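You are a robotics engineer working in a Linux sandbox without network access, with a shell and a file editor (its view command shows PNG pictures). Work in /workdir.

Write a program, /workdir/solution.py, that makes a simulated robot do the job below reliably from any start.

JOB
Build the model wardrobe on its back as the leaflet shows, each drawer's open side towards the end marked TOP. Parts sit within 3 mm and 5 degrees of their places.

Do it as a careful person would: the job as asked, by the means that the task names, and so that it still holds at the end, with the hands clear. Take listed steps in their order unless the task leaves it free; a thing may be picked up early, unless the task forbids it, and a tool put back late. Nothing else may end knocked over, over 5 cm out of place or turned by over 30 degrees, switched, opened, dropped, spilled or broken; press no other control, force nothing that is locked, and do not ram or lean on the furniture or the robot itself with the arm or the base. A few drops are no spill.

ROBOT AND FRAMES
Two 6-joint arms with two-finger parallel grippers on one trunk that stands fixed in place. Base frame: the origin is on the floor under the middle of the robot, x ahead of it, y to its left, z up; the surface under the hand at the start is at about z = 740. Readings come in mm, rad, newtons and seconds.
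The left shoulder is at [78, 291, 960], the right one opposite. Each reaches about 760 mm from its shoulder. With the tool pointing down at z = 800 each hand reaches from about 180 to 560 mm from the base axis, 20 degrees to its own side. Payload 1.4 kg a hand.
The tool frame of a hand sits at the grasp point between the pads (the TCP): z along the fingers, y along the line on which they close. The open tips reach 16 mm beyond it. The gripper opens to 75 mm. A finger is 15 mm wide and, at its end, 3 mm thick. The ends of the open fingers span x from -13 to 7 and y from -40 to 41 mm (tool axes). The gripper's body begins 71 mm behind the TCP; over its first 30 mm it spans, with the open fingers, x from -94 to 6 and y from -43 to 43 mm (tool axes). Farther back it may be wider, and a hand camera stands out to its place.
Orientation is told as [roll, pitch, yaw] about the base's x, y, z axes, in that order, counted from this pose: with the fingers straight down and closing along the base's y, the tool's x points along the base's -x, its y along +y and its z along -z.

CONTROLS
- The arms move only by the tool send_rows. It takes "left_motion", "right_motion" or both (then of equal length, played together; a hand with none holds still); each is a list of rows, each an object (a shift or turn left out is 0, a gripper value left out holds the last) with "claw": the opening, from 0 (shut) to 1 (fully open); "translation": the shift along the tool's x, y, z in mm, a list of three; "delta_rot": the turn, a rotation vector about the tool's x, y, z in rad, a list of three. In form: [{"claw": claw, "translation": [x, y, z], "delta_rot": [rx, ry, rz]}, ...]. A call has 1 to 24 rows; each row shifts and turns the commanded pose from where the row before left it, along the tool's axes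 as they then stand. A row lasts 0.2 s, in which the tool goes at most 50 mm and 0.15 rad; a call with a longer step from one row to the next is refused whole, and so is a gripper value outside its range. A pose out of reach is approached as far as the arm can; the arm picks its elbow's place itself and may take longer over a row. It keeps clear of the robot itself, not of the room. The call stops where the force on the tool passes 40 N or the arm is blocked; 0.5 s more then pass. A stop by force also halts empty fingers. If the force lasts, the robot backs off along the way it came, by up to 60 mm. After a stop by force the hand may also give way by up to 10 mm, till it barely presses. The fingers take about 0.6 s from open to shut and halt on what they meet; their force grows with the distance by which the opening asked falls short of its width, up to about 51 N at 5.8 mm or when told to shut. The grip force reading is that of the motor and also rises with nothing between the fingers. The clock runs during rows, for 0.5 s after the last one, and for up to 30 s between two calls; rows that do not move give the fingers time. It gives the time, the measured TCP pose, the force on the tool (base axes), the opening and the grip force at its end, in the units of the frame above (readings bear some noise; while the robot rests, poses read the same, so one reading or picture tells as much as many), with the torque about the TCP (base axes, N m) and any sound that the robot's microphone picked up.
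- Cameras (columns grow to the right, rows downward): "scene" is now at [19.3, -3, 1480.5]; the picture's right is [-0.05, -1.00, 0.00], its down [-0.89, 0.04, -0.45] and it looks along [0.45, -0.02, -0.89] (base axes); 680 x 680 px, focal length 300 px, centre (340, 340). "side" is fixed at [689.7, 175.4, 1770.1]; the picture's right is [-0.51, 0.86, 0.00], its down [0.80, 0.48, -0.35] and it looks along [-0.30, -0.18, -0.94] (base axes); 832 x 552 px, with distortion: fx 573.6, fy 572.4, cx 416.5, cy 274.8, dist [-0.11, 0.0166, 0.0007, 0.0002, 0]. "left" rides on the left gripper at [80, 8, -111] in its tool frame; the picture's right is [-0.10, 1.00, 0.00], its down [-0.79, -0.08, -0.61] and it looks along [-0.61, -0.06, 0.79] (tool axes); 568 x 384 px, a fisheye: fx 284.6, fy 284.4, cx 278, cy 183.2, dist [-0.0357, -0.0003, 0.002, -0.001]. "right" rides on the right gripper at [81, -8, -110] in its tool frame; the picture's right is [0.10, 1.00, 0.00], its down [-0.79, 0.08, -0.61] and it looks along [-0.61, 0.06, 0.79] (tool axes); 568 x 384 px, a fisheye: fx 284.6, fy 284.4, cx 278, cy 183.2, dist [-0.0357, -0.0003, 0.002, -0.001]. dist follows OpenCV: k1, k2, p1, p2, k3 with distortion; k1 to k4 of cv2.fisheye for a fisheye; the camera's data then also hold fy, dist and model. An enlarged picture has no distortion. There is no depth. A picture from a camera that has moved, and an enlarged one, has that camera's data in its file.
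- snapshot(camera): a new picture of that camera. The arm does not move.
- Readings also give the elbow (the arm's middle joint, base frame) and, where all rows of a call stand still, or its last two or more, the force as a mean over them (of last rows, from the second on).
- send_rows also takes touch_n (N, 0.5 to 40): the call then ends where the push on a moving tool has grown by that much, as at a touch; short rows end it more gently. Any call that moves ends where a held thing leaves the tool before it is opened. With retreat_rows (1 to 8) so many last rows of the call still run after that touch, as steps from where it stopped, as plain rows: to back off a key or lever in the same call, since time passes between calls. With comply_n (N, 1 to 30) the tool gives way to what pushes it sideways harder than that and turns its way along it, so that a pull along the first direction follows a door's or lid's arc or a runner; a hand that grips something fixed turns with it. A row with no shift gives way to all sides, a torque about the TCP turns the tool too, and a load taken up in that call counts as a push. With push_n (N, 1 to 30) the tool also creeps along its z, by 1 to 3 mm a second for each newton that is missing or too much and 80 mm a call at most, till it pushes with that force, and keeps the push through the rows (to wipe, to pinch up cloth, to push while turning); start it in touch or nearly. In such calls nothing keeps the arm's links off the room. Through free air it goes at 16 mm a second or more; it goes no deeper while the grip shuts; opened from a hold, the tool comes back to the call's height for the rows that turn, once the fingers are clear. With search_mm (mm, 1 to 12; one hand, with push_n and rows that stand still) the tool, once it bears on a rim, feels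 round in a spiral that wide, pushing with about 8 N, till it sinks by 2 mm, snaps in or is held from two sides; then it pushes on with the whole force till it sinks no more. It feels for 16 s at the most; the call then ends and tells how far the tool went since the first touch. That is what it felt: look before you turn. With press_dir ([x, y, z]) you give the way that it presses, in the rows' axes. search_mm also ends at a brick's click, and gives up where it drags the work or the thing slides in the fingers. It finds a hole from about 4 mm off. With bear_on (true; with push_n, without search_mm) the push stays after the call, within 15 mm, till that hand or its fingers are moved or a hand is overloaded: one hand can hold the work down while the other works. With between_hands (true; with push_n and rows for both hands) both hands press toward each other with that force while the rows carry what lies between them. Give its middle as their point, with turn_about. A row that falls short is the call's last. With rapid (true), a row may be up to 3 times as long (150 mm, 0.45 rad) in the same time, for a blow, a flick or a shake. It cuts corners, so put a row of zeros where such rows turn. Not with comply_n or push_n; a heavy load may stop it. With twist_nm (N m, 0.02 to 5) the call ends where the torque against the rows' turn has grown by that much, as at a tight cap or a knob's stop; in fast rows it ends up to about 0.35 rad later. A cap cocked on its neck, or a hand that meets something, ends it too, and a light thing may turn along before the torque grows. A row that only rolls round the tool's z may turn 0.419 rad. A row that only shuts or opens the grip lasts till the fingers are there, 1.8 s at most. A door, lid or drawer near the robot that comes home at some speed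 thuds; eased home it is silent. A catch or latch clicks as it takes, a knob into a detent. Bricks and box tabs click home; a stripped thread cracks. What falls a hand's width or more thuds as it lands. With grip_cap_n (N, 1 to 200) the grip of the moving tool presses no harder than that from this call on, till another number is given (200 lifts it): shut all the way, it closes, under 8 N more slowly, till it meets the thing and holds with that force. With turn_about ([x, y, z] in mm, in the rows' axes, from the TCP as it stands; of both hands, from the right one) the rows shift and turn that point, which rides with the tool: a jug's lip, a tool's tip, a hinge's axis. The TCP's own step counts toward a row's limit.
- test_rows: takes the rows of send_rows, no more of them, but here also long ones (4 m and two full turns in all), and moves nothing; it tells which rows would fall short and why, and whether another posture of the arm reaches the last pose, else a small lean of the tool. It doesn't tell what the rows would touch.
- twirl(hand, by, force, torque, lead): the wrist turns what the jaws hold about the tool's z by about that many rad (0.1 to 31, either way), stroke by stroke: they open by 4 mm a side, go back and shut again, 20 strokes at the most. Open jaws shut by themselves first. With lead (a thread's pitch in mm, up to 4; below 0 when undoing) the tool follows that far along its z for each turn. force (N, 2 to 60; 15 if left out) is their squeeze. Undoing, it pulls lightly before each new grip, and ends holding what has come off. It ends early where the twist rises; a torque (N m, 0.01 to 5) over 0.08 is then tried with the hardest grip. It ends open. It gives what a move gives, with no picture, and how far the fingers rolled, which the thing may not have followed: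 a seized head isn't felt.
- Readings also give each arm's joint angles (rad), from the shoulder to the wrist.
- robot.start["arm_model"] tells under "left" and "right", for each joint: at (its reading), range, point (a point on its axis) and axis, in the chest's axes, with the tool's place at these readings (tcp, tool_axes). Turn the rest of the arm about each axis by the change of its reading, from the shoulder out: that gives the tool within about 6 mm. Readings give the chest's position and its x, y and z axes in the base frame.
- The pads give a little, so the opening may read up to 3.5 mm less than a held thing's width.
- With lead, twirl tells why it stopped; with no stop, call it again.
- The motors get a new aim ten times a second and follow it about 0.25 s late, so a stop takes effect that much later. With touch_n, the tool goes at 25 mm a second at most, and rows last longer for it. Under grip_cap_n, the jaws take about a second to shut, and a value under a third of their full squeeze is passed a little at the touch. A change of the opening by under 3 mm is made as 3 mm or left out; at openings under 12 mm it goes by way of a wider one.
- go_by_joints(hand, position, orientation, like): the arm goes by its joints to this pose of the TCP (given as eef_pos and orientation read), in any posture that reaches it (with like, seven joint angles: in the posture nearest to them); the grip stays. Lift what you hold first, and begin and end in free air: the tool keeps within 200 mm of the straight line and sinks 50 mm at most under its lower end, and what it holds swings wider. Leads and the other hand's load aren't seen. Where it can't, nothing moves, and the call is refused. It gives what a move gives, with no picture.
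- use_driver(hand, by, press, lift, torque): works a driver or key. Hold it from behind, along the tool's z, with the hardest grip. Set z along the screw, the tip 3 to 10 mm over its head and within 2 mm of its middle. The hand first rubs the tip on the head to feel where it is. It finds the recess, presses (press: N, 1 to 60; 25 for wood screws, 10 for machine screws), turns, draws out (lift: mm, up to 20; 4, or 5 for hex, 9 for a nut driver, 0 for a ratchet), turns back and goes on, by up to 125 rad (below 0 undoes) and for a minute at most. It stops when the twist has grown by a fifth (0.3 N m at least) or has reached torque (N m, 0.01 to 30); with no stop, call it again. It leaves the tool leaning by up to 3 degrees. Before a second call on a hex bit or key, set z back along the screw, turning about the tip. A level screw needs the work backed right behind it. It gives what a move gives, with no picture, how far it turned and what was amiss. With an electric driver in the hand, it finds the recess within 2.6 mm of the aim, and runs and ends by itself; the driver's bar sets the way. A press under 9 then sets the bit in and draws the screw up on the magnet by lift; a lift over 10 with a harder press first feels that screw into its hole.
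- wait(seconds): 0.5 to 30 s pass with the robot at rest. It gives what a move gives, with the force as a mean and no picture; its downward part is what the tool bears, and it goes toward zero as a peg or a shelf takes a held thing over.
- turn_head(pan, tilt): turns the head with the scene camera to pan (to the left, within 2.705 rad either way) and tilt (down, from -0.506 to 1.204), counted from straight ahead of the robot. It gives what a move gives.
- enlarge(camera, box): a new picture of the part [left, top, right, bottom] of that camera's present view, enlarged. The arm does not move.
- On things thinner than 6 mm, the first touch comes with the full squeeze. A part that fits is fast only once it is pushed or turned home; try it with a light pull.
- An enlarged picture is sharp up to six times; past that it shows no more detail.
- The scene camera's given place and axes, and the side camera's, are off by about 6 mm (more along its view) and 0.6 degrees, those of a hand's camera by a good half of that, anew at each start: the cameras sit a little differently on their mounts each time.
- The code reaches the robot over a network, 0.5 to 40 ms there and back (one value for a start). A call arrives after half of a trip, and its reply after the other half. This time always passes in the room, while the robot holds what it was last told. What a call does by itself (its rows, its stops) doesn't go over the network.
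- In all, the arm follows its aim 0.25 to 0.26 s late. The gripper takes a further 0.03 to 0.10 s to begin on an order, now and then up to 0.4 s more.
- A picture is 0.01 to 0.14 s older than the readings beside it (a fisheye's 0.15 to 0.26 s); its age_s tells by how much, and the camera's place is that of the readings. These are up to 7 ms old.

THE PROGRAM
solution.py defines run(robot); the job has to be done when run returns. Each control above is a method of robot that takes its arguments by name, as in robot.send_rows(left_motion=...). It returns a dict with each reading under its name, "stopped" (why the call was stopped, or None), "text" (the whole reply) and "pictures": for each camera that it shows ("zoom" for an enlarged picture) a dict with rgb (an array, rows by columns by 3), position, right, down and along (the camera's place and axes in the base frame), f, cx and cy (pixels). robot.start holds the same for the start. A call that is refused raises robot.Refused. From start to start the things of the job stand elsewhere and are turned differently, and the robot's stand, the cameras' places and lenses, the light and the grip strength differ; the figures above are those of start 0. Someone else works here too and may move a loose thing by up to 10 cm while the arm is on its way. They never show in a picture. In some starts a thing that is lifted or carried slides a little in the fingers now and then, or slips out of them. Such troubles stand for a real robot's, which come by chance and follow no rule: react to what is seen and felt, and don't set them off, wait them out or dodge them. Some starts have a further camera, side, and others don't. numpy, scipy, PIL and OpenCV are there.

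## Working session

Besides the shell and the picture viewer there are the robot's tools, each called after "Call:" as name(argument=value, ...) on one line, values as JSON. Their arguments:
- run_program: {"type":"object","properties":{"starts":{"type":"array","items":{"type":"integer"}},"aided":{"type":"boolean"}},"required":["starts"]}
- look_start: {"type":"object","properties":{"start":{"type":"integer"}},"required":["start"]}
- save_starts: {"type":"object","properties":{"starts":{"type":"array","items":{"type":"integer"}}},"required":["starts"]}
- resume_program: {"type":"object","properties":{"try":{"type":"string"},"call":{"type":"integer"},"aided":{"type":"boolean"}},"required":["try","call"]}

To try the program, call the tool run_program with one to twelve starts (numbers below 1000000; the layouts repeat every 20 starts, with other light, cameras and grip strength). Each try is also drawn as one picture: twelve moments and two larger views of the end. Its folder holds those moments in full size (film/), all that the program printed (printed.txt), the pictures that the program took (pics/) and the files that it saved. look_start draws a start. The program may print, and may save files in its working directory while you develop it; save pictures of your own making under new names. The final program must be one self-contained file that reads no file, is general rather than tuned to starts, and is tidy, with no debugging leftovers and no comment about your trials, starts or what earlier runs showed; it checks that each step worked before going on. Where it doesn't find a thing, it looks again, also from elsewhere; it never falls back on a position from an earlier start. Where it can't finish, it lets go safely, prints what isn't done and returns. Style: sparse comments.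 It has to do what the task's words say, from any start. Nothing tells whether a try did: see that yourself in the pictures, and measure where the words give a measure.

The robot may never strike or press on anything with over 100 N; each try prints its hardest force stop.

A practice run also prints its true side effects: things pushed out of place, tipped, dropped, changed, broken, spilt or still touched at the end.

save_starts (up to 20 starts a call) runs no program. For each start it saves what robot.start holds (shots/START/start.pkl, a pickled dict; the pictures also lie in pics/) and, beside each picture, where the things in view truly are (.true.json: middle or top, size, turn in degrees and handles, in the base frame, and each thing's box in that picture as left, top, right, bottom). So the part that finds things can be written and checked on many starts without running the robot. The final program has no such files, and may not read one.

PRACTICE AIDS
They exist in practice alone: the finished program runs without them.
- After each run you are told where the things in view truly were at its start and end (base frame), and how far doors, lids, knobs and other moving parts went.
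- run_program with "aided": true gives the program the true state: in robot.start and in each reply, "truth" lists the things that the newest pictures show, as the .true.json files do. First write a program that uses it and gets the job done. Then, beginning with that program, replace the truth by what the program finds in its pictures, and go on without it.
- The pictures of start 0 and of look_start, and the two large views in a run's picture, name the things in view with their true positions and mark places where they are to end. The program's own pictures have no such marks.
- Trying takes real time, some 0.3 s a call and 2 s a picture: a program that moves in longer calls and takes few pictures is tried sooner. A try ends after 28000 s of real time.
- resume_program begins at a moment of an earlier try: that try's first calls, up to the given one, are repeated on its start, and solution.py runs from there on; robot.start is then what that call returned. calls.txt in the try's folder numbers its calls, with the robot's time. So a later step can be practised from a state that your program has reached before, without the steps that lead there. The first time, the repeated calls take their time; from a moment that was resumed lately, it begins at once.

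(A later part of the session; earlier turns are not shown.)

```bash
cd /workdir; cat src/h_job.py
```

```text
# ---------------------------------------------------------------- handling parts

ANY = np.inf
NEAR_EDGE = 226.0


class Handler:
    """Moves the arms about, and picks parts up and sets them down."""

    def __init__(self, bench):
        self.bench, self.planner = bench, Planner(bench)

    def park(self, *but):
        """Take the arms out of the way and out of the head's view, an empty hand first."""
        for arm in sorted(self.bench.arms, key=lambda a: a.held is not None):
            if not arm.parked and arm not in but:
                arm.follow(self.planner.route(arm, flat(250, 520 if arm.side == "left" else -560, 1000) @ DOWN))
                arm.parked = True

    def travel(self, arm, goal, gap=None, helper=None):
        self.park(arm, helper)
        arm.parked = False
        if gap is not None and abs(gap - arm.gap) > 2:
            arm.grip(gap)
        arm.follow(self.planner.route(arm, goal))

    def rise(self, arm, pace=8.0):
        """Go straight up until the hand and its load are above the build's height."""
        lowest = apply(arm.hand.local, hand_skin(round(arm.gap))[0])[:, 2].min()
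        if arm.held:
            lowest = min(lowest, arm.held.corners()[:, 2].min())
        if lowest < CRUISE - 8:
            with contextlib.suppress(OutOfReach):
                arm.line(within_reach(arm, shifted(arm.hand.local, UP * (CRUISE - 5 - lowest)), -0.15), pace)

    def look_at_build(self, arm, suspects=(), learn=False):
        return self.bench.observe(arm, self.bench.build_corners(), suspects, learn)

    def look_at(self, arm, part, suspects=(), learn=False):
        return self.bench.observe(arm, part.corners(), suspects, learn)

    def warm_up(self, arm):
        """Calibrate the hand and its camera over the back panel, unless that is done."""
        x, y = self.bench.back.world[:2, 3]
        side = 1 if arm.side == "left" else -1
        for dy, z, yaw in ((60, 170, 0), (30, 130, -50), (90, 140, 25)):
            if not arm.warm and (len(arm.drift.marks) < 3 or not arm.calibrated):
                self.travel(arm, within_reach(arm, flat(min(x, 390), y + side * dy, TABLE + z, side * yaw * DEG) @ DOWN), OPEN)
                if not arm.calibrated:
                    self.bench.calibrate(arm)
                self.look_at_build(arm, learn=True)
        arm.warm = True

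    def draw_near(self):
        """Pinch the back panel's near rim and pull the panel within easy reach."""
        bench, back, arm = self.bench, self.bench.back, self.bench.arms[0]
        between_racks = np.mean([p.world[1, 3] for p in bench.parts if p.name.endswith("rack")])
        for _ in range(4):
            quarter = round(-heading(back.world) / ACROSS)
            inner, outer = (SIDE_Y + GROOVE, back.width / 2) if quarter % 2 else (END_X + GROOVE, back.length / 2)
            pull = np.r_[np.array([NEAR_EDGE + outer, between_racks]) - back.world[:2, 3], 0]
            dev.log("pull", pull, heading(back.world) / DEG)  # dev
            if pull[0] > -20:
                return
            hold = flat(0, 0, 0, quarter * ACROSS) @ flat(-(inner + outer) / 2, 0, BED + 17, -ACROSS) @ DOWN
            self.travel(arm, shifted(back.world @ hold, UP * 40), outer - inner + 6)
            for height in (12, 10, 0):
                self.look_at_build(arm, learn=True)
                arm.line(shifted(back.world @ hold, UP * height), 6)
                arm.trim(shifted(back.world @ hold, UP * height), np.diag(1 / sigma(1, 1.5)), rounds=4)
            arm.grip(0)
            dev.log("rim", arm.gap)  # dev
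            start = arm.hand.local
            with contextlib.suppress(OutOfReach):
                for lead in (0, 14, 28):
                    left = pull - (arm.hand.local - start)[:3, 3] * [1, 1, 0]
                    if arm.gap > outer - inner - 4 and np.linalg.norm(left) > 8:
                        arm.slide(shifted(start, pull + lead * unit(left)), 5)
                        dev.log("pulled", arm.force, offset(start, arm.hand.local), offset(arm.read, arm.command))  # dev
            back.local = shifted(back.local, (arm.hand.local - start)[:3, 3] * [1, 1, 0])
            arm.relax()
            arm.grip(outer - inner + 6)
            arm.line(shifted(arm.hand.local, UP * 45))
            if not bench.find_build():
                raise Trouble("the back panel didn't follow the hand")

    def close_in(self, part, grip, way, above):
        """Bring the open fingers round a part, coming from the direction way, and shut them."""
        arm, planned, part.over_place = grip.arm, part.world, False
        for k, height in enumerate((above, 0, 0, 0, 0)):
            fit = self.look_at(arm, part, [part] * (k == 0), learn=k == 0)
            miss = offset(arm.hand.local, part.world @ grip.tool)
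            dev.log("pick", part.name, height, fit.support(part), miss * [1, 1, 1, 57, 57, 57])  # dev
            if k < 2 and part.tumbled and part.name not in BETWEEN and self.bench.turn_over(fit.views, part)[1]:
                raise Trouble(f"the {part.name} lies another way round")
            if fit.support(part)[0] < 0.5 or np.linalg.norm(offset(planned, part.world)[:3]) > 20:
                raise Trouble(f"the {part.name} is not where it was")
            if np.abs(miss / sigma(1.6, 1)).max() < (3 if k == 4 else 1):
                break
            if k == 4:
                raise Trouble(f"the fingers don't get round the {part.name}")
            where = shifted(part.world @ grip.tool, way * height)
            if k < 2:
                arm.line(where, 8)
            arm.trim(where, np.diag(1 / sigma((1, 1, 1.3) if k or part.tumbled else 2.5, 0.8)))
        arm.relax()
        arm.grip(0)
        dev.log("gripped", arm.gap)  # dev
        if not grip.width - 4.5 < arm.gap < grip.width + 2:
            raise Trouble(f"the fingers missed the {part.name}")

    def pick(self, part, grip, giver=None):
        arm, tool = grip.arm, part.world @ grip.tool
        gap = opening(grip.width, slack_for(part))
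        way = part.world[:3, 2] if giver else unit(UP - tool[:3, 1] * tool[2, 1])
        above = min(((part.corners() - tool[:3, 3]) @ way).max(), 30) + 24
        self.travel(arm, shifted(tool, way * (above + 27)), gap, giver)
        try:
            self.close_in(part, grip, way, above)
        except Trouble:
            arm.grip(gap)
            arm.line(shifted(arm.hand.local, way * max(above - (arm.hand.local - tool)[:3, 3] @ way, 1)), 6, free=False)
            raise
        held = centred(inv(arm.hand.local) @ part.world, grip.tool)
        part.rest(arm.hand, gripped(held), held)
        arm.held, arm.held_width = part, grip.width
        if giver:
            giver.held = None
            giver.grip(opening(giver.held_width, NARROW))
            giver.line(giver.hand.local @ pose((0, 0, -60)), 6, free=False)
            self.park(arm)
        else:
            arm.line(shifted(arm.hand.local, way * 20), 5, free=False)
            self.rise(arm, 12)
        fit = self.look_at(arm, part, [part], learn=True)
        dev.log("lifted", fit.support(part), twist(part.local @ grip.tool) * [1, 1, 1, 57, 57, 57])  # dev
        if fit.support(part)[0] < 0.5:
            raise Trouble(f"the {part.name} is not seen in the hand")

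    def pass_on(self, giver, grip, where):
        part = giver.held
        self.warm_up(grip.arm)
        self.travel(giver, where @ inv(part.local))
        self.look_at(giver, part, [part], learn=True)
        self.pick(part, grip, giver)

    def let_go(self, arm):
        arm.relax()
        arm.held.rest(None, SEATED)
        arm.held = None
        arm.grip(opening(arm.held_width, NARROW))

    def set_down(self, arm, spot):
        part = arm.held
        self.travel(arm, shifted(spot, UP * 25) @ inv(part.local))
        with contextlib.suppress(Trouble):
            self.look_at(arm, part, [part], learn=True)
        for height in (4, -1.5, -2.5, -3.5, -4.5):
            where = shifted(spot, UP * height) @ inv(part.local)
            arm.line(where, 4, free=height > 0)
            if height > 0:
                arm.trim(where, np.diag(1 / sigma((4, 4, 1.5), (0.5, 0.5, 3))))
            with contextlib.suppress(Trouble):
                self.look_at(arm, part)
            miss = offset(spot, part.world)
            dev.log("set down", height, miss * [1, 1, 1, 57, 57, 57])  # dev
            if miss[2] < 0.9 and np.abs(miss[3:5]).max() < 1.5 * DEG:
                break
        self.let_go(arm)
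        part.rest(None, LYING if spot[2, 2] > 0.5 else FALLEN, moved(spot, miss * [1, 1, 0, 0, 0, 1]))
        self.rise(arm)

    def check_facing(self, arm):
        """Show a broad side of the drawer in the hand to the head, to see which side is open."""
        part = arm.held
        for x, skew in ((360, 0), (400, 25), (400, -25)):
            shows = [flat(x, -130, CRUISE, (turn + skew) * DEG) @ inv(part.local) for turn in (90, -90)]
            self.travel(arm, within_reach(arm, max(shows, key=arm.linkage.room)))
            part.facing_seen = self.bench.tell_facing(self.look_at(arm, part, [part], learn=True).views, part)
            if part.facing_seen:
                return
        raise Trouble("the drawer's open side doesn't show")


def present_grip(arm):
    return Grip(arm, inv(arm.held.local), arm.held_width, 0.0)


def centred(held, tool):
    """A part's pose in the hand once the shut fingers have squared it up between them."""
    miss = twist(held @ tool) * [1, 0, 1, 0, 1, 0]
    return pose(miss[:3], miss[3:]) @ inv(tool)


# ---------------------------------------------------------------- putting a part in

class Insertion:
    """A held part on its way into its opening, one end first.

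    Lengths count from that end of the opening toward the other, and heights from the opening's edge.
    A goal is the inset of the first end and the heights of both.
    """

    def __init__(self, handler, arm, place, end):
        self.handler, self.arm, self.back = handler, arm, handler.bench.back
        self.part = part = arm.held
        self.place, self.length = place, part.length
        self.corner = flat(end * part.length / 2, 0, 0, np.pi * (end > 0))
        self.depth = (DECK if part.name in SIDES else RIM) - place[2, 3]
        self.mouth = shifted(place, UP * self.depth) @ self.corner
        self.walls = [self.wall_at(x) for x in (0, part.length)]
        self.firm = self.walls[0] is None or self.walls[0].name not in SIDES
        self.aside, self.roll, self.slotted = np.zeros(2), 0.0, False

    def wall_at(self, x):
        for wall in self.handler.bench.parts:
            if wall.place is not None and wall.name in WALLS and self.part.name not in SIDES:
                if box_distance(apply(inv(wall.place) @ self.mouth, [(x, 0, -1)]), wall.shape.hull[None]) < 1.5:
                    return wall

    def strays(self):
        """How far each end of the opening lies from its drawn place."""
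        out = np.zeros((2, 3))
        for k, wall in enumerate(self.walls):
            if wall:
                point = (k * self.length, 0, 0)
                out[k] = apply(inv(self.mouth) @ wall.local @ inv(wall.place) @ self.mouth, point) - point
        return out * [1, self.part.name not in HANDLES, 0]

    def tips(self):
        return apply(self.part.world @ self.corner, [(0, 0, 0), (self.length, 0, 0)])

    def ends(self):
        """Where the two lower ends of the part are, each from its end of the opening."""
        return apply(inv(self.back.world @ self.mouth), self.tips()) - [(0, 0, 0), (self.length, 0, 0)] - self.strays()

    def inset(self):
        return self.ends()[0, 0] + self.strays()[0, 0]

    def tool(self, inset, first, second, sway=0.0):
        a, b = self.strays()[:, 1] + self.aside + sway
        turn = pose(r=(0, 0, (b - a) / self.length)) @ pose(r=(0, np.arcsin((first - second) / self.length), 0))
        where = pose((inset, a, first)) @ turn @ pose(r=(self.roll, 0, 0))
        return self.back.world @ self.mouth @ where @ inv(self.part.local @ self.corner)

    def awkwardness(self):
        tool = self.tool(5, 20, 33)
        return 100 * (not self.firm) + min(strain(self.arm, tool), 50) + np.arccos(-tool[2, 2])

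    def weights(self, along, sideways, height=1.8):
        """Scales for the tool's errors, from tolerances at the part's two ends."""
        axes, levers = (self.back.world @ self.mouth)[:3, :3].T, self.tips() - self.arm.hand.local[:3, 3]
        rows = [(0, 0, along), (0, 1, sideways[0]), (1, 1, sideways[1]), (0, 2, height), (1, 2, height)]
        return np.array([np.r_[axes[a], np.cross(levers[k], axes[a])] / within for k, a, within in rows]
                        + [np.r_[0, 0, 0, axes[0]] / (0.8 * DEG)])

    def look(self, *what):
        self.handler.look_at_build(self.arm)
        ends = self.ends()
        dev.log(*what, ends.ravel(), self.strays()[:, :2].ravel(), self.arm.force)  # dev
        for wall in self.walls:
            if wall and wall.name in SIDES and abs(wall.error()[3]) > 6 * DEG:
                raise Trouble(f"the {wall.name} leans")
        if self.slotted and ends[0, 0] > 2.2:
            raise Trouble(f"the {self.part.name} has come out of its slot")
        return ends

    def press(self, goal, pace):
        """Go to a goal while the first end bears on the end of the opening."""
        along = (self.back.world @ self.mouth)[:3, 0]
        self.arm.line(self.tool(*goal), pace, free=False, ahead=along * min(goal[0] - self.inset(), 0))

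    def line_up(self, goal, sideways, touching=False):
        """Bring the part to a goal, with its ends in line within these tolerances."""
        self.press(goal, 3) if touching else self.arm.line(self.tool(*goal), 3)
        for attempt in range(4):
            self.arm.trim(self.tool(*goal), self.weights((3.5 if self.firm else 2.0) if touching else 1.3, sideways), free=not touching)
            ends = self.look("line up", goal)
            if ((np.abs(ends[:, 1] - self.aside) < np.multiply(sideways, 1.3) + 0.1 * attempt).all()
                    and (touching or abs(self.inset() - goal[0]) < 2) and np.abs(ends[:, 2] - goal[1:]).max() < 3):
                break

    def work_in(self, goal, watch, passed):
        """Press toward a goal, feeling from side to side with the watched ends, until the part has passed."""
        sway = np.zeros(2)
        for attempt in range(4):
            self.arm.slide(self.tool(*goal, sway), 0.5) if attempt else self.press(goal, 2)
            ends = self.look("work in", goal, sway)
            if passed(ends):
                return True
            off = (ends[:, 1] - self.aside)[watch]
            sway[watch] = -np.sign(off + 0.25 * np.sign(sway[watch])) * (1.8 + 0.9 * attempt)
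        return False

    def gate(self, before, beyond, watch, passed, within=0.4):
        """Take the watched ends past an edge; while the second end is watched, the first is in touch."""
        touching = 1 in watch
        sideways = [within if k in watch else ANY if touching else 1.5 for k in (0, 1)]
< truncated lines 301-340 >
...= way * (skew - 4)
        self.hover()
        self.line_up((7, 6, 21), (2.5, 5))
        for attempt in range(4):
            self.line_up((7, -6, 9), (2, 5))
            self.arm.line(self.tool(2.5 - 0.5 * attempt, -6, 9), 2, free=False)
            for again, (inset, sweep) in enumerate(((-0.5, 10), (-2.5, 13)) if self.firm else ((0.5, 7.5), (-0.5, 9.5))):
                self.arm.slide(self.tool(inset, -6, 9, way * sweep), 1)
                self.arm.slide(self.tool(inset - (2 if self.firm else 0.5), -6, 9, way * (5 if self.firm else 4)), 1)
                x, y, z = self.look("wipe", way, inset)[0]
                if x + z * 15 / self.length < (2.1 if again and abs(y) < 0.8 else 1.3) and abs(y) < 2.2 and z < -1.5:
                    self.aside = np.zeros(2)
                    return
                if y * way > 2:
                    break
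        raise Trouble(f"the {self.part.name} doesn't find its slot")

    def into_slots(self):
        self.find_slot()
        inset, self.slotted = -2.0 if self.firm else -1.3, self.firm
        self.gate((inset, -6, 5), (inset, -8, -5), [1], lambda e: e[:, 2].max() < -1.5, 0.4 if self.firm else 0.7)
        self.bottom_out(-1.5) if self.firm else self.between_sides()

    def centre(self, height):
        for _ in range(3):
            if abs(self.inset()) > 0.8:
                self.arm.trim(self.tool(0, height, height), self.weights(0.5, (1.5, 1.5), 3), free=False)
                self.look("centre")
        return self.ends()

    def between_sides(self):
        """Sway an end that is not in its slot till the loose side falls onto it; then go down without levering a side over."""
        self.lower(0, -16)
        for attempt in range(6):
            ends = self.centre(-16)
            out = ends[:, 0] * [1, -1] > 1.8
            if not out.any():
                break
            if attempt == 5:
                raise Trouble(f"the {self.part.name} doesn't find its slot")
            self.arm.slide(self.tool(0, -16, -16, -np.sign(ends[:, 1]) * out * (1.5 + 0.5 * attempt)), 0.4)
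            self.look("sway", out)
        for height in (-30, -44):
            self.lower(0, height)
            self.centre(height)
        self.arm.slide(self.tool(0, -54, -54), 3)
        if self.look("down", -54)[:, 2].max() > -45:
            raise Trouble(f"the {self.part.name} sticks")

    def into_bay(self):
        self.hover()
        self.gate((5, 4, 15), (5, -5, 6), [0], lambda e: e[0, 2] < -1.5, 0.8)
        self.gate((-2, -5, 5), (-2, -6, -4), [1], lambda e: e[:, 2].max() < -1.5, 0.8)
        self.gate((-1.5, -5, -3), (-1.5, -18, -15), [0, 1], lambda e: e[:, 2].max() < -11, 0.5)
        self.bottom_out(-1.5)

    def onto_shelves(self):
        """Dip the door's edge in, slide it toward the divider till it touches, and lay the door down."""
        inward = -np.sign(self.mouth[1, 1])
        self.aside, self.roll = np.full(2, -3.5 * inward), -12 * DEG * inward
        self.hover()
        self.gate((6, 10, 20), (6, -1, 12), [0], lambda e: e[0, 2] < 2.5, 1.2)
        self.gate((-2, 0, 10), (-2, -1, -1), [1], lambda e: e[:, 2].max() < 2, 1.2)
        self.aside, tilted = np.zeros(2), self.roll
        for attempt in range(5):
            self.roll = tilted
            self.arm.line(self.tool(-0.5, -0.5, -0.5, -2 * inward), 2, free=False)
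            self.arm.slide(self.tool(-0.5, -1, -1, (3 + attempt) * inward), 1)
            if (self.look("door")[:, 1] * inward).min() > -0.2 * attempt:
                self.roll = 0.0
                self.arm.slide(self.tool(-0.5, -0.5 - self.depth, -0.5 - self.depth, 2 * inward), 2)
                if self.look("door down")[:, 2].max() < 2.8 - self.depth:
                    return
        raise Trouble("the door doesn't go down")

    def carry_out(self):
        self.part.over_place = True
        ways = {"drawer": self.into_bay, "door": self.onto_shelves} | dict.fromkeys(SIDES, self.into_groove)
        ways.get(self.part.name, self.into_slots)()
        self.handler.let_go(self.arm)
        self.part.settle_in(self.back, self.place)
        self.settle()
        self.handler.rise(self.arm)

    def settle(self):
        """See the part seated; rock a wall between the parted fingers until it has dropped into its groove."""
        arm, part = self.arm, self.part
        middle = arm.hand.local
        for attempt in range(4):
            fit = self.handler.look_at_build(arm, [part])
            dev.log("settle", part.name, fit.support(part), part.error() * [1, 1, 1, 57, 57, 57])  # dev
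            if part.seated() or part.name in SIDES or part.name not in WALLS:
                return
            middle = moved(middle, np.r_[middle[:3, 1] * apply(inv(middle), part.corners())[:, 1].mean(), 0, 0, 0])
            reach = (arm.gap - arm.held_width) / 2 + 2.5 + attempt
            for aside in (reach, -reach, 0):
                arm.line(middle @ pose((0, aside, 0)), 1.5, free=False)


# ---------------------------------------------------------------- the job

class Job(Handler):
    def __init__(self, bench):
        super().__init__(bench)
        self.target, self.upset, self.ready = None, False, False
        self.setbacks = collections.Counter()

    def open_steps(self):
        done = {p.step for p in self.bench.parts if p.place is not None}
        return [k for k in range(len(STEPS)) if k not in done]

    def prepare(self):
        bench = self.bench
        self.park()
        bench.face_table()
        for name in ("left rack", "right rack", "back"):
            self.seek(name)
        self.warm_up(bench.arms[0])
        self.draw_near()
        self.inspect()
        self.ready = True

    def lookouts(self):
        """Sets of pictures of the table: the head's first, then each hand's from several places."""
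        self.park()
        yield self.bench.tiles()
        for arm, side in zip(self.bench.arms, (1, -1)):
            for x, y in ((300, 330), (470, 200), (380, 480), (380, 30)):
                if not arm.held:
                    self.travel(arm, within_reach(arm, flat(x, side * y, TABLE + 230) @ DOWN), OPEN)
                    yield [arm.view(wide=True)]

    def seek(self, name):
        """Look for a kind of thing until one that is not yet built in is known."""
        lookouts = self.lookouts()
        while not any(p.name == name and p.place is None for p in self.bench.parts):
            views = next(lookouts, None)
            if views is None:
                raise Trouble(f"no {name} is to be seen")
            self.bench.take_stock(views)

    def retrieve(self, part):
        """Find where a dropped part has landed, from the head and then from close by."""
        bench = self.bench
        rummage = bench.rummage(part)
        guess = rummage.spot([rummage.after], TABLE, 1)[0]
        top = bench.overhead(apply(guess, rummage.corners + 20 * np.sign(rummage.corners)))
        bench.missing.remove(part)
        bench.parts.append(part)
        bench.lay(part, guess)
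        part.tumbled = True
        try:
            for arm in sorted((a for a in bench.arms if not a.held), key=lambda a: abs(a.linkage.base[1] - guess[1, 3])):
                self.warm_up(arm)
                for turn in (50, -40):
                    yaw = np.arctan2(*(guess[:3, 3] - arm.linkage.base)[1::-1]) - np.sign(arm.linkage.base[1]) * turn * DEG
                    self.travel(arm, within_reach(arm, flat(*guess[:2, 3], max(guess[2, 3], TABLE + 40) + 125, yaw) @ DOWN), OPEN)
                    self.look_at(arm, part, learn=True)
                    views = [top, arm.view(wide=True)]
                    if bench.identify(views, part, rummage.spot(views, TABLE, 4)):
                        return
            raise Trouble(f"the dropped {part.name} is not to be made out")
        except Trouble:
            bench.lose(part)
            raise

    def fetch(self, step):
        name, place = STEPS[step]
        self.seek(name)
        free = [p for p in self.bench.parts if p.name == name and p.place is None]
        plans = [(p, self.planner.first_grip(p, place)) for p in [p for p in free if p.step == step] or free]
        self.target = free[0]
        if not any(grip for _, grip in plans):
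            raise Trouble(f"no hand can take the {name} where it is")
        self.target, grip = min((plan for plan in plans if plan[1]), key=lambda plan: plan[1].cost)
        dev.log("PLAN", name, grip.arm.side, grip.cost, grip.tool[:3, 3], grip.tool[:3, 2], grip.tool[:3, 1])  # dev
        self.target.step = step
        self.warm_up(grip.arm)
        self.pick(self.target, grip)
        return grip.arm

    def advance(self):
        """Put the next part in, or get a better grip on it."""
        bench, planner = self.bench, self.planner
        arm = next((a for a in bench.arms if a.held), None) or self.fetch(self.open_steps()[0])
        part, place = arm.held, STEPS[arm.held.step][1]
        if part.name == "drawer" and not part.facing_seen and upright(present_grip(arm)):
            self.check_facing(arm)
        grip = present_grip(arm)
        if upright(grip) and (goal := planner.goal_for(part, place, grip)) is not None:
            place = inv(bench.back.world) @ goal
            min((Insertion(self, arm, place, end) for end in (-1, 1)), key=Insertion.awkwardness).carry_out()
            self.inspect()
        elif not upright(grip) and (plan := planner.hand_over(part, place, grip)):
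            dev.log("PASS", plan[0], twist(plan[1].tool), twist(plan[2]))  # dev
            self.pass_on(arm, *plan[1:])
        else:
            self.set_down(arm, planner.resting_spot(part, place, grip))

    def inspect(self):
        """Check all that is built; stand leaning sides up, and mark what is out of its place as still to do."""
        bench = self.bench
        for _ in range(4):
            self.park()
            placed = bench.check_build()
            leaning = [p for p in placed if p.name in SIDES and abs(p.error()[3]) > 2 * DEG]
            if not leaning:
                break
            self.straighten(max(leaning, key=lambda p: abs(p.error()[3])))
        for part in [p for p in placed if not p.seated(1 if p is self.target or p.name == "door" else 1.8)]:
            dev.log("UNSEATED", part.name, twist(inv(STEPS[part.step][1]) @ part.local) * [1, 1, 1, 57, 57, 57])  # dev
            # A wall that bears other parts stays in; what went in last may be wedging it.
            culprit = self.target if any(part.bears(p) for p in placed) else part
            if culprit.place is not None and not any(culprit.bears(p) for p in placed):
                culprit.rest(bench.back, SEATED)
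                self.setbacks[culprit.step] += 1
        for part in bench.dropped():
            raise Trouble(f"the {part.name} is gone from its place")
        bench.remember()

    def straighten(self, side):
        """Push a leaning side upright with the shut fingers."""
        way = np.sign(side.error()[3])

        def beside(hold, angle, gap, height):
            top = apply(leaning(angle), (0, 0, side.height))[1]
            return self.bench.back.world @ side.place @ pose((0, top - way * (THICK / 2 + 4.5 + gap), side.height + height)) @ hold

        holds = [pose((x, 0, 0), (0, 0, turn)) @ pose(r=(0, lean * DEG, 0)) @ DOWN @ pose((0, 0, -16))
                 for x in (-30, 0, 30) for turn in (0, np.pi) for lean in (-15, 0, 15)]
        arm, hold = max(itertools.product([a for a in self.bench.arms if not a.held], holds),
                        key=lambda o: o[0].linkage.room(beside(o[1], 0, 0, 25)))
        self.warm_up(arm)
        self.travel(arm, beside(hold, side.error()[3], 5, 25), 0)
        for height in (7, -8):
            self.look_at_build(arm, [side], learn=height > 0)
            arm.line(beside(hold, side.error()[3], 5, height), 5)
            arm.trim(beside(hold, side.error()[3], 5, height), np.diag(1 / sigma(2, 2)))
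        for angle in (1, 0, -1):
            arm.line(beside(hold, angle * way * DEG, 0, -8), 2, free=False)
            self.look_at_build(arm, [side])
            dev.log("straighten", side.error() * [1, 1, 1, 57, 57, 57], arm.force)  # dev
            if side.error()[3] * way < 1.2 * DEG:
                break
        arm.line(beside(hold, 0, 4, -8), 4)
        self.rise(arm)

    def free_hand(self, arm):
        """After trouble: find out what the hand holds, and take it up and out of the work."""
        arm.relax()
        if part := arm.held:
            arm.grip(0)
            if not arm.grasps():
                arm.held = None
                self.bench.lose(part)
        elif 1.5 < arm.gap < OPEN and arm.shut:
            arm.grip(min(arm.gap + 10, OPEN))
        self.rise(arm, 5)

    def recover(self):
        bench = self.bench
        for arm in bench.arms:
            self.free_hand(arm)
        self.park()
        if bench.back and not bench.find_build():
            raise Trouble("the back panel is not to be seen")
        if self.target in bench.parts and self.target.place is None and not any(a.held for a in bench.arms):
            bench.confirm(self.target)
        if bench.missing:
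            bench.take_stock(bench.tiles())
        for part in bench.dropped():
            self.park()
            self.retrieve(part)
        if self.ready:
            if not any(p.step is not None for p in bench.parts):
                self.draw_near()
            self.inspect()
        self.upset = False

    def build(self):
        while steps := self.open_steps() or self.upset * [len(STEPS)]:
            if self.setbacks[steps[0]] > 6 or len(STEPS) - len(steps) >= dev.opts.get("upto", 99):
                return
            dev.checkpoint(self, (steps[0], self.upset))  # dev
            try:
                self.recover() if self.upset else self.advance() if self.ready else self.prepare()
                self.setbacks[steps[0]] += 0.2
            except Trouble as trouble:
                dev.log("TROUBLE", trouble)  # dev
                print(f"Setback: {trouble}.")
                self.setbacks[steps[0]] += 1
                self.upset = True

    def finish(self):
        """Leave both hands empty and clear of the work, and say what is not done."""
        for arm in self.bench.arms:
            try:
                self.free_hand(arm)
                if part := arm.held:
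                    self.set_down(arm, self.planner.resting_spot(part, None, present_grip(arm)))
                self.park()
            except Trouble as trouble:
                print(f"The {arm.side} hand is not clear: {trouble}.")
        undone = [STEPS[k][0] for k in self.open_steps()]
        undone += [f"{p.name} (out of place)" for p in self.bench.parts if p.place is not None and not p.seated(1.5)]
        print("Not done: " + ", ".join(undone) + "." if undone else "The wardrobe is built.")


def run(robot):
    job = Job(Bench(robot))
    job.build()
    job.finish()
```

```bash
cd /workdir; cat src/g_plan.py src/d_kin.py
```

```text
# ---------------------------------------------------------------- grips and routes

CRUISE = TABLE + 106
WIDE, NARROW = 19, 11
Grip = collections.namedtuple("Grip", "arm tool width cost")


def opening(width, slack):
    return round(min(width + slack, OPEN))


def slack_for(part):
    return NARROW if part.freedom is FALLEN else WIDE


def leaned(tip, width, cost, leans):
    """Holds that have the fingertips at the frame tip, close along its y and come from its z."""
    found = []
    for turn, lean in itertools.product((0, np.pi), leans):
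        tool = pose(r=(0, 0, turn)) @ pose(r=(0, lean * DEG, 0)) @ DOWN
        ends = apply(tool, [(-4.5, 0, 16), (7, 0, 16), (-1, 0, 9)])
        tool[:3, 3] = -np.r_[ends[2, :2], ends[:2, 2].min()]
        found.append((tip @ tool, width, cost + (lean / 14) ** 2))
    return found


@functools.cache
def holds(name):
    """Tool poses in a part's frame by which it can be put in, each with the width gripped and a cost."""
    length, width, height = np.diff(SHAPES[name].hull, axis=0)[0]
    if name == "drawer":
        ways = [(flat(0, 0, height - 11.5, turn * ACROSS), 31.8 if turn else 7.5, 3.0 * turn) for turn in (0, 1)]
    elif name == "door":
        ways = [(flat(0, -14.65, height - 13), 7.5, 0.0)]
    else:
        tip = -3 if name == "rail" else height - (28 if name in WALLS else 20)
        ways = [(flat(u, 0, tip), width, abs(u) / 18) for u in (0, -10, 10, -25, 25, -45, 45) if abs(u) < length / 2 - 14]
    return [hold for way in ways for hold in leaned(*way, range(-60, 61, 10))]


@functools.cache
def spare_holds(name):
    """Holds from every side, for a part that has fallen."""
    (middle, half), axes, found = block(name), np.eye(3), []
    for run, shut, way in itertools.permutations(range(3)):
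        if half[shut] < 35 and (name, shut) != ("drawer", 1):
            depths = (18, 10) if half[way] > 9 else (2 * half[way] - 0.8, 2 * half[way] - 2)
            places = np.unique(np.linspace(-1, 1, 9) * max(half[run] - 10, 0))
            for sign, u, k in itertools.product((-1, 1), places, (0, 1)):
                tip = pose(middle + u * axes[run] + sign * (half[way] - depths[k]) * axes[way])
                tip[:3, :3] = np.c_[np.cross(axes[shut], sign * axes[way]), axes[shut], sign * axes[way]]
                found += leaned(tip, 2 * half[shut], 1.5 * k + abs(u) / 25, range(-40, 41, 20))
    return found


def stance(part, tool):
    """How the part lies on level ground with the tool on top."""
    under = np.argmax(np.abs(tool[:3, 2]) * [1, 1, 1.9])
    down = np.eye(3)[under] * np.sign(tool[under, 2])
    T = pose(r=np.cross(UP, down) * ACROSS + [np.pi * (down[2] > 0), 0, 0])
    return shifted(T, -UP * apply(T, part.shape.hull)[:, 2].min())


def lifted(tool, lowest):
    """The tool raised until what lies lowest below it is at cruising height."""
    return shifted(tool, UP * max(CRUISE - lowest, 0))


def strain(arm, *tools, least=0.1):
    """A cost for coming near the joints' limits."""
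    room = min(arm.linkage.room(T) for T in tools)
    return np.inf if room < least else 12 * max(0.35 - room, 0)


def strain_at(grip, where, tilted=None, least=0.1):
    tool = where @ grip.tool
    return strain(grip.arm, tool, lifted(tool if tilted is None else tilted @ grip.tool, where[2, 3]), least=least)


def sweep(arm, A, B, early=0.0):
    """Poses from A to B that swing the wrist round the shoulder and turn the tool about the vertical."""
    link = arm.linkage
    a, b = link.angles(A), link.angles(B)
    D = B[:3, :3] @ A[:3, :3].T
    guess = b[0] + b[5] - a[0] - a[5]
    turn = guess + wrap(np.arctan2(D[1, 0] - D[0, 1], D[0, 0] + D[1, 1]) - guess)
    ends = [apply(T, link.wrist) - link.base for T in (A, B)]
    polar = np.array([(np.hypot(x, y), np.arctan2(y, x), z) for x, y, z in ends])
    count = int(max(np.linalg.norm(ends[1] - ends[0]) / 28, abs(turn) / 0.09, np.linalg.norm(rotvec(D)) / 0.09)) + 2
    path = []
    for s in ease(count):
        t = s + early * s * (1 - s)
        T = flat(0, 0, 0, turn * t) @ blend(A, flat(0, 0, 0, -turn) @ B, t)
        radius, swing, z = polar[0] + s * (polar[1] - polar[0])
        T[:3, 3] = link.base + [radius * np.cos(swing), radius * np.sin(swing), z] - T[:3, :3] @ link.wrist
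        path.append(T)
    return path


class Planner:
    def __init__(self, bench):
        self.bench = bench

    def room_for(self, grip, part, where, slack):
        """How clear the open hand is of everything when it holds the part at where."""
        points, margins = hand_skin(opening(grip.width, slack))
        points = apply(where @ grip.tool, points)
        ghost = Frame(where, shape=part.shape)
        free = clearance(points, margins, self.bench.obstacles(part), 6)
        return min(free, 4 + clearance(points, margins - 3, [ghost]), (points[:, 2] - margins).min() - TABLE + 4)

    def grips(self, part, places, slack, among=None):
        """The grips that work at one of the places, cheapest first, each with its best place."""
        among = among or [Grip(arm, *hold) for arm in self.bench.arms for hold in holds(part.name)]
        rated = [(grip.cost + strain_at(grip, *where), k, j) for k, grip in enumerate(among) for j, where in enumerate(places)]
        found = []
        for cost, k, j in sorted(r for r in rated if r[0] < np.inf):
            grip = among[k]
            if sum(g.arm is grip.arm and g.tool[:3, 1] @ grip.tool[:3, 1] > 0.9 for g, _ in found) < 8:
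                room = self.room_for(grip, part, places[j][0], slack)
                if room > 1:
                    found.append((grip._replace(cost=cost + (6 - room) / 2), places[j][0]))
        return sorted(found, key=lambda f: f[0].cost)

    def goals(self, part, place):
        """The poses in which the part may end, each with the pose in which it is tilted to go in."""
        back, dip = self.bench.back.world, np.sign(place[1, 3] - DIVIDER_Y) * (part.name in BETWEEN) * 15 / part.length
        ways = [place] + [place @ flat(0, 0, 0, np.pi)] * (part.name in REVERSIBLE)
        return [(back @ way, back @ moved(way, np.array([0, 0, 0, dip, 0, 0]))) for way in ways]

    def goal_for(self, part, place, grip):
        """The pose in which the part can best end in the grip that it is in, if there is one."""
        rated = [(strain_at(grip, *goal, least=0.04), self.room_for(grip, part, goal[0], NARROW), goal[0])
                 for goal in self.goals(part, place)]
        fitting = [(cost - room / 2, goal) for cost, room, goal in rated if cost < np.inf and room > -2]
        return min(fitting, key=lambda f: f[0], default=(0, None))[1]

    def direct(self, part, place):
        """The cheapest grip that takes the part from where it is to its place."""
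        goals, best = self.goals(part, place), None
        every = [Grip(arm, *hold) for arm in self.bench.arms for hold in holds(part.name)]
        rated = [(g.cost + strain_at(g, part.world) + strain_at(g, *goal), k, j)
                 for k, g in enumerate(every) for j, goal in enumerate(goals)]
        for cost, k, j in sorted(rated):
            if cost >= (best.cost if best else np.inf):
                break
            grip = every[k]
            room = min(self.room_for(grip, part, part.world, slack_for(part)),
                       self.room_for(grip, part, goals[j][0], NARROW))
            if room > 1 and (best is None or cost + (6 - room) / 2 < best.cost):
                best = grip._replace(cost=cost + (6 - room) / 2)
        return best

    def rests(self, part, lying):
        """Sets of spots where the part might stand while the grip on it is changed: the back panel, then the table."""
        back, yaws = self.bench.back.world, np.arange(0, 360, 15) * DEG
        if part.name in WALLS and lying[2, 2] > 0.5:
            spots = [flat(x, y, DECK, a) for x in (-40, 0, 40) for y in (-40, 10, 50) for a in yaws]
            feet = [apply(T, [(s * part.length / 2, 0, 0) for s in (-0.6, 0.6)]) for T in spots]
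            yield [back @ T for T, ends in zip(spots, feet)
                   if np.abs(ends[:, :2]).max() < 98 and np.abs(ends[:, 1] - DIVIDER_Y).min() > 12]
        spots = [flat(x, y, TABLE, a) @ lying for x in (255, 295, 380, 460) for y in range(-470, 471, 45) for a in yaws[::2]]
        yield [T for T in spots if np.abs(apply(T, part.shape.hull)[:, 0] - 380).max() < 175]

    def via_rest(self, part, place, firsts):
        """The cheapest of the first grips with a spot from which a second grip reaches the place."""
        seconds = firsts if place is None else [g for g, _ in self.grips(part, self.goals(part, place), NARROW)]
        firsts, seconds, shell, best = few(firsts), few(seconds), skin([part.shape.hull], 12), None
        if not firsts or not seconds:
            return None
        for spots in self.rests(part, np.eye(4) if place is not None else stance(part, firsts[0].tool)):
            options = []
            for spot in spots:
                pair = [min((g.cost + strain_at(g, spot), k) for k, g in enumerate(gs)) for gs in (firsts, seconds)]
                options.append((pair[0][0] + pair[1][0], firsts[pair[0][1]], seconds[pair[1][1]], spot))
            for cost, first, second, spot in sorted(options, key=lambda o: o[0]):
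                if cost >= (best[0] if best else np.inf):
                    break
                others = self.bench.obstacles(part, *[self.bench.back] * int(apply(spot, shell)[:, 2].min() > TABLE + 5))
                space = clearance(apply(spot, shell), np.zeros(len(shell)), others, 30)
                if space > 10 and min(self.room_for(g, part, spot, WIDE) for g in (first, second)) > 3:
                    cost += (30 - space) / 10
                    best = min(best or (np.inf,), (cost, first, spot), key=lambda o: o[0])
            if best:
                return best

    def resting_spot(self, part, place, grip):
        plan = place is not None and upright(grip) and self.via_rest(part, place, [grip]) or self.via_rest(part, None, [grip])
        if not plan:
            raise Trouble(f"there is no room to set the {part.name} down")
        return plan[2]

    def meetings(self, part, first, second):
        """Poses in mid-air in which the two hands, each on its own side, hold the part from above."""
        level = Rotation.align_vectors([-UP], [first.tool[:3, 2] + second.tool[:3, 2] + 1e-3])[0].as_rotvec()
        shell = np.concatenate([skin([part.shape.hull], 99)] + [apply(g.tool, skin(WRIST, 99)) for g in (first, second)])
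        wrists = [apply(g.tool, g.arm.linkage.wrist) * (1 if g.arm.side == "left" else -1) for g in (first, second)]
        for tilt, yaw in itertools.product((0, -20, -40, 20), range(0, 360, 15)):
            T = pose(r=(0, tilt * DEG, 0)) @ flat(0, 0, 0, yaw * DEG) @ pose(r=level)
            T[:3, 3] = -apply(T, (first.tool + second.tool)[:3, 3] / 2) * [1, 1, 0] + UP * (CRUISE + 15 - apply(T, shell)[:, 2].min())
            if T[1, :3] @ sum(wrists) > 110:
                yield from (shifted(T, (x, y, 0)) for x in (300, 370) for y in (0, -90, 90))

    def hand_over(self, part, place, grip):
        """The cheapest way to pass the part to the other hand, as the cost, that hand's grip and the part's pose."""
        other, goals = next(a for a in self.bench.arms if a is not grip.arm), self.goals(part, place)
        offers = [Grip(other, *hold) for hold in holds(part.name)]
        offers = [g._replace(cost=g.cost + min(6, *[strain_at(g, *goal) for goal in goals])) for g in offers]
        giver = [Frame(grip.tool, shape=hand_shape(opening(grip.width, slack))) for slack in (0, NARROW)]
        best = None
        for offer in sorted(offers, key=lambda g: g.cost):
            if best and offer.cost >= best[0]:
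                break
            points, margins = hand_skin(opening(offer.width, WIDE))
            points = apply(offer.tool, points)
            if clearance(points, margins, giver) > 4 and clearance(points, margins, [Frame(np.eye(4), shape=part.shape)]) > -3:
                for where in self.meetings(part, grip, offer):
                    tools = where @ offer.tool, shifted(where @ offer.tool, 65 * where[:3, 2])
                    cost = offer.cost + strain(other, *tools) + strain(grip.arm, where @ grip.tool, where @ grip.tool @ pose((0, 0, -60)))
                    if cost < (best[0] if best else np.inf):
                        best = cost, offer, where
        return best

    def rescue(self, part, place):
        """A grip on a fallen part with which it can be stood up or passed to the other hand, or else moved into the open."""
        spare = [Grip(arm, *hold) for arm in self.bench.arms for hold in spare_holds(part.name) + holds(part.name)]
        spare = [g._replace(cost=g.cost + strain_at(g, part.world)) for g in spare if (part.world @ g.tool)[2, 2] < -0.45]
        rooms = [(g, self.room_for(g, part, part.world, NARROW)) for g in spare if g.cost < np.inf]
        best = None
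        for grip in sorted((g._replace(cost=g.cost + 6 - room) for g, room in rooms if room > -0.5), key=lambda g: g.cost)[:40]:
            if best and grip.cost + 3 >= best.cost:
                break
            plan = self.via_rest(part, None, [grip._replace(cost=0)]) if upright(grip) else self.hand_over(part, place, grip._replace(cost=0))
            cost = grip.cost + (plan[0] if plan else 30)
            if not best or cost < best.cost:
                best = grip._replace(cost=cost)
        return best

    def first_grip(self, part, place):
        direct = self.direct(part, place)
        if direct and direct.cost < 9:
            return direct
        staged = self.via_rest(part, place, [g for g, _ in self.grips(part, [[part.world]], slack_for(part))])
        if staged and (not direct or staged[0] + 5 < direct.cost):
            return staged[1]._replace(cost=staged[0] + 5)
        return direct or self.rescue(part, place)

    def route(self, arm, goal):
        """A path up, across and down that keeps the hand and its load clear."""
        start, part = arm.hand.local, arm.held
        points, margins = hand_skin(round(arm.gap))
        if part:
            shell = apply(part.local, skin([part.shape.hull], 15))
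            points, margins = np.r_[points, shell], np.r_[margins, np.full(len(shell), 9.0)]
        others, best = self.bench.obstacles(part) + self.bench.limbs(arm), None
        ends = [lifted(T, apply(T, points)[:, 2].min()) for T in (start, goal)]
        for rise, early in itertools.product(((0, 0), (70, 0), (0, 70), (70, 70)), (0, -1, 1)):
            A, B = (shifted(T, UP * h) for T, h in zip(ends, rise))
            across = sweep(arm, A, B, early)
            reach = min(arm.linkage.room(T) for T in [A] + across) - min(arm.linkage.room(start), 0)
            free = min(clearance(apply(T, points), margins, others, 3) for T in across[:-1])
            worth = min(free, 100 * reach + 5)
            if best is None or worth > best[0]:
                best = worth, free, [start] + straight(start, A) + across + straight(B, goal)
            if worth >= 3:
                break
        if best[1] < -6:
            raise Trouble("there is no clear way for the hand")
        return best[2]


def upright(grip):
    """Whether the part can be stood up in this grip."""
    return grip.tool[2, 2] < -0.45 and abs(grip.tool[2, 1]) < 0.3


def few(grips):
    """The three cheapest grips of each hand and way round."""
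    kept = []
    for grip in grips:
        if sum(g.arm is grip.arm and g.tool[:3, 1] @ grip.tool[:3, 1] > 0.9 for g in kept) < 3:
            kept.append(grip)
    return kept


# ---------------------------------------------------------------- arms

DOWN = np.diag([-1.0, 1.0, -1.0, 1.0])
JOINTS = [0, 1, 3, 4, 5, 6]


def tool_pose(reading, side):
    T = np.eye(4)
    T[:3, :3] = Rotation.from_euler("xyz", reading[side + "_orientation"]).as_matrix()
    T[:3, 3] = reading[side + "_eef_pos"]
    return T @ DOWN


class Linkage:
    """Closed-form kinematics. Its angles are: swing, shoulder, elbow, wrist pitch, wrist side and roll."""

    def __init__(self, start, side):
        model = start["arm_model"][side]
        point = np.array(model["point"])[JOINTS] + start["chest position"]
        axis = np.array(model["axis"])[JOINTS]
        tool = np.eye(4)
        tool[:3, :3] = Rotation.from_matrix(np.array(model["tool_axes"]).T).as_matrix()
        tool[:3, 3] = np.array(model["tcp"]) + start["chest position"]
        wrist = point[5] + axis[5] * ((point[4] - point[5]) @ axis[5])
        self.base = np.r_[point[0, :2], point[1, 2]]
        self.step = np.linalg.norm(point[1] - self.base)
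        self.upper, self.fore, self.drop = np.linalg.norm(np.diff([*point[1:4], wrist], axis=0), axis=1)
        self.wrist = apply(inv(tool), wrist)
        at = self.angles(tool)
        sign = np.sign(np.sum(self.jacobian(at)[3:].T * axis, axis=1))
        span = np.array(model["range"])[JOINTS] - np.array(model["at"])[JOINTS, None]
        self.limits = np.sort(at[:, None] + sign[:, None] * span, axis=1)
        self.limits[2, 0] = 0.0

    def angles(self, T):
        """The joint angles of a tool pose; an elbow angle below 0 tells how far it is out of reach."""
        w = T[:3, :3] @ self.wrist + T[:3, 3] - self.base
        swing = np.arctan2(w[1], w[0])
        c, s = np.cos(swing), np.sin(swing)
        M = np.array([[c, s, 0], [-s, c, 0], [0, 0, 1]]) @ T[:3, :3] @ DOWN[:3, :3]
        pitch, side, roll = np.arctan2(M[0, 2], M[2, 2]), -np.arcsin(M[1, 2]), np.arctan2(M[1, 0], M[1, 1])
        r = np.hypot(w[0], w[1]) - self.step + self.drop * np.sin(pitch)
        h = w[2] + self.drop * np.cos(pitch)
        bend = (r * r + h * h - self.upper ** 2 - self.fore ** 2) / (2 * self.upper * self.fore)
        elbow = np.arccos(max(bend, -1)) if bend < 1 else 1 - bend
        shoulder = -np.arctan2(h, r) - np.arctan2(self.fore * np.sin(elbow), self.upper + self.fore * np.cos(elbow))
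        return np.array([swing, shoulder, elbow, pitch - shoulder - elbow, side, roll])

    def frames(self, q):
        out = [flat(*self.base, q[0])]
        for reach, turn in (((self.step, 0, 0), (0, q[1], 0)), ((self.upper, 0, 0), (0, q[2], 0)),
                            ((self.fore, 0, 0), (0, q[3], 0)), ((0, 0, -self.drop), (q[4], 0, 0)),
                            ((0, 0, 0), (0, 0, q[5]))):
            out.append(out[-1] @ pose(reach, turn))
        return out + [out[-1] @ DOWN @ pose(-self.wrist)]

    def tool(self, q):
        return self.frames(q)[-1]

    def jacobian(self, q):
        *joints, tool = self.frames(q)
        axes = np.array([F[:3, k] for F, k in zip(joints, (2, 1, 1, 1, 0, 2))])
        return np.r_[np.cross(axes, [tool[:3, 3] - F[:3, 3] for F in joints]).T, axes.T]

    def admit(self, T):
        """The nearest pose within the joints' limits; it gives in turn rather than in place."""
        q, weigh = self.angles(T), 1 / sigma(1, 1)
        low, high = self.limits[:, 0] + [0.03, 0.03, 0.15, 0.03, 0.03, 0.03], self.limits[:, 1] - 0.03
        if ((low <= q) & (q <= high)).all():
            return T
        for _ in range(5):
            q = np.clip(q, low, high)
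            slopes = weigh[:, None] * self.jacobian(q) * ((low < q) & (q < high))
            q = q + np.linalg.lstsq(slopes, weigh * offset(self.tool(q), T), rcond=None)[0]
        return self.tool(np.clip(q, low, high))

    def room(self, T):
        """How many radians the tightest joint has left at a pose."""
        q = self.angles(T)
        left = np.minimum(q - self.limits[:, 0], self.limits[:, 1] - q)
        left[2] -= 0.3
        return left.min()
```

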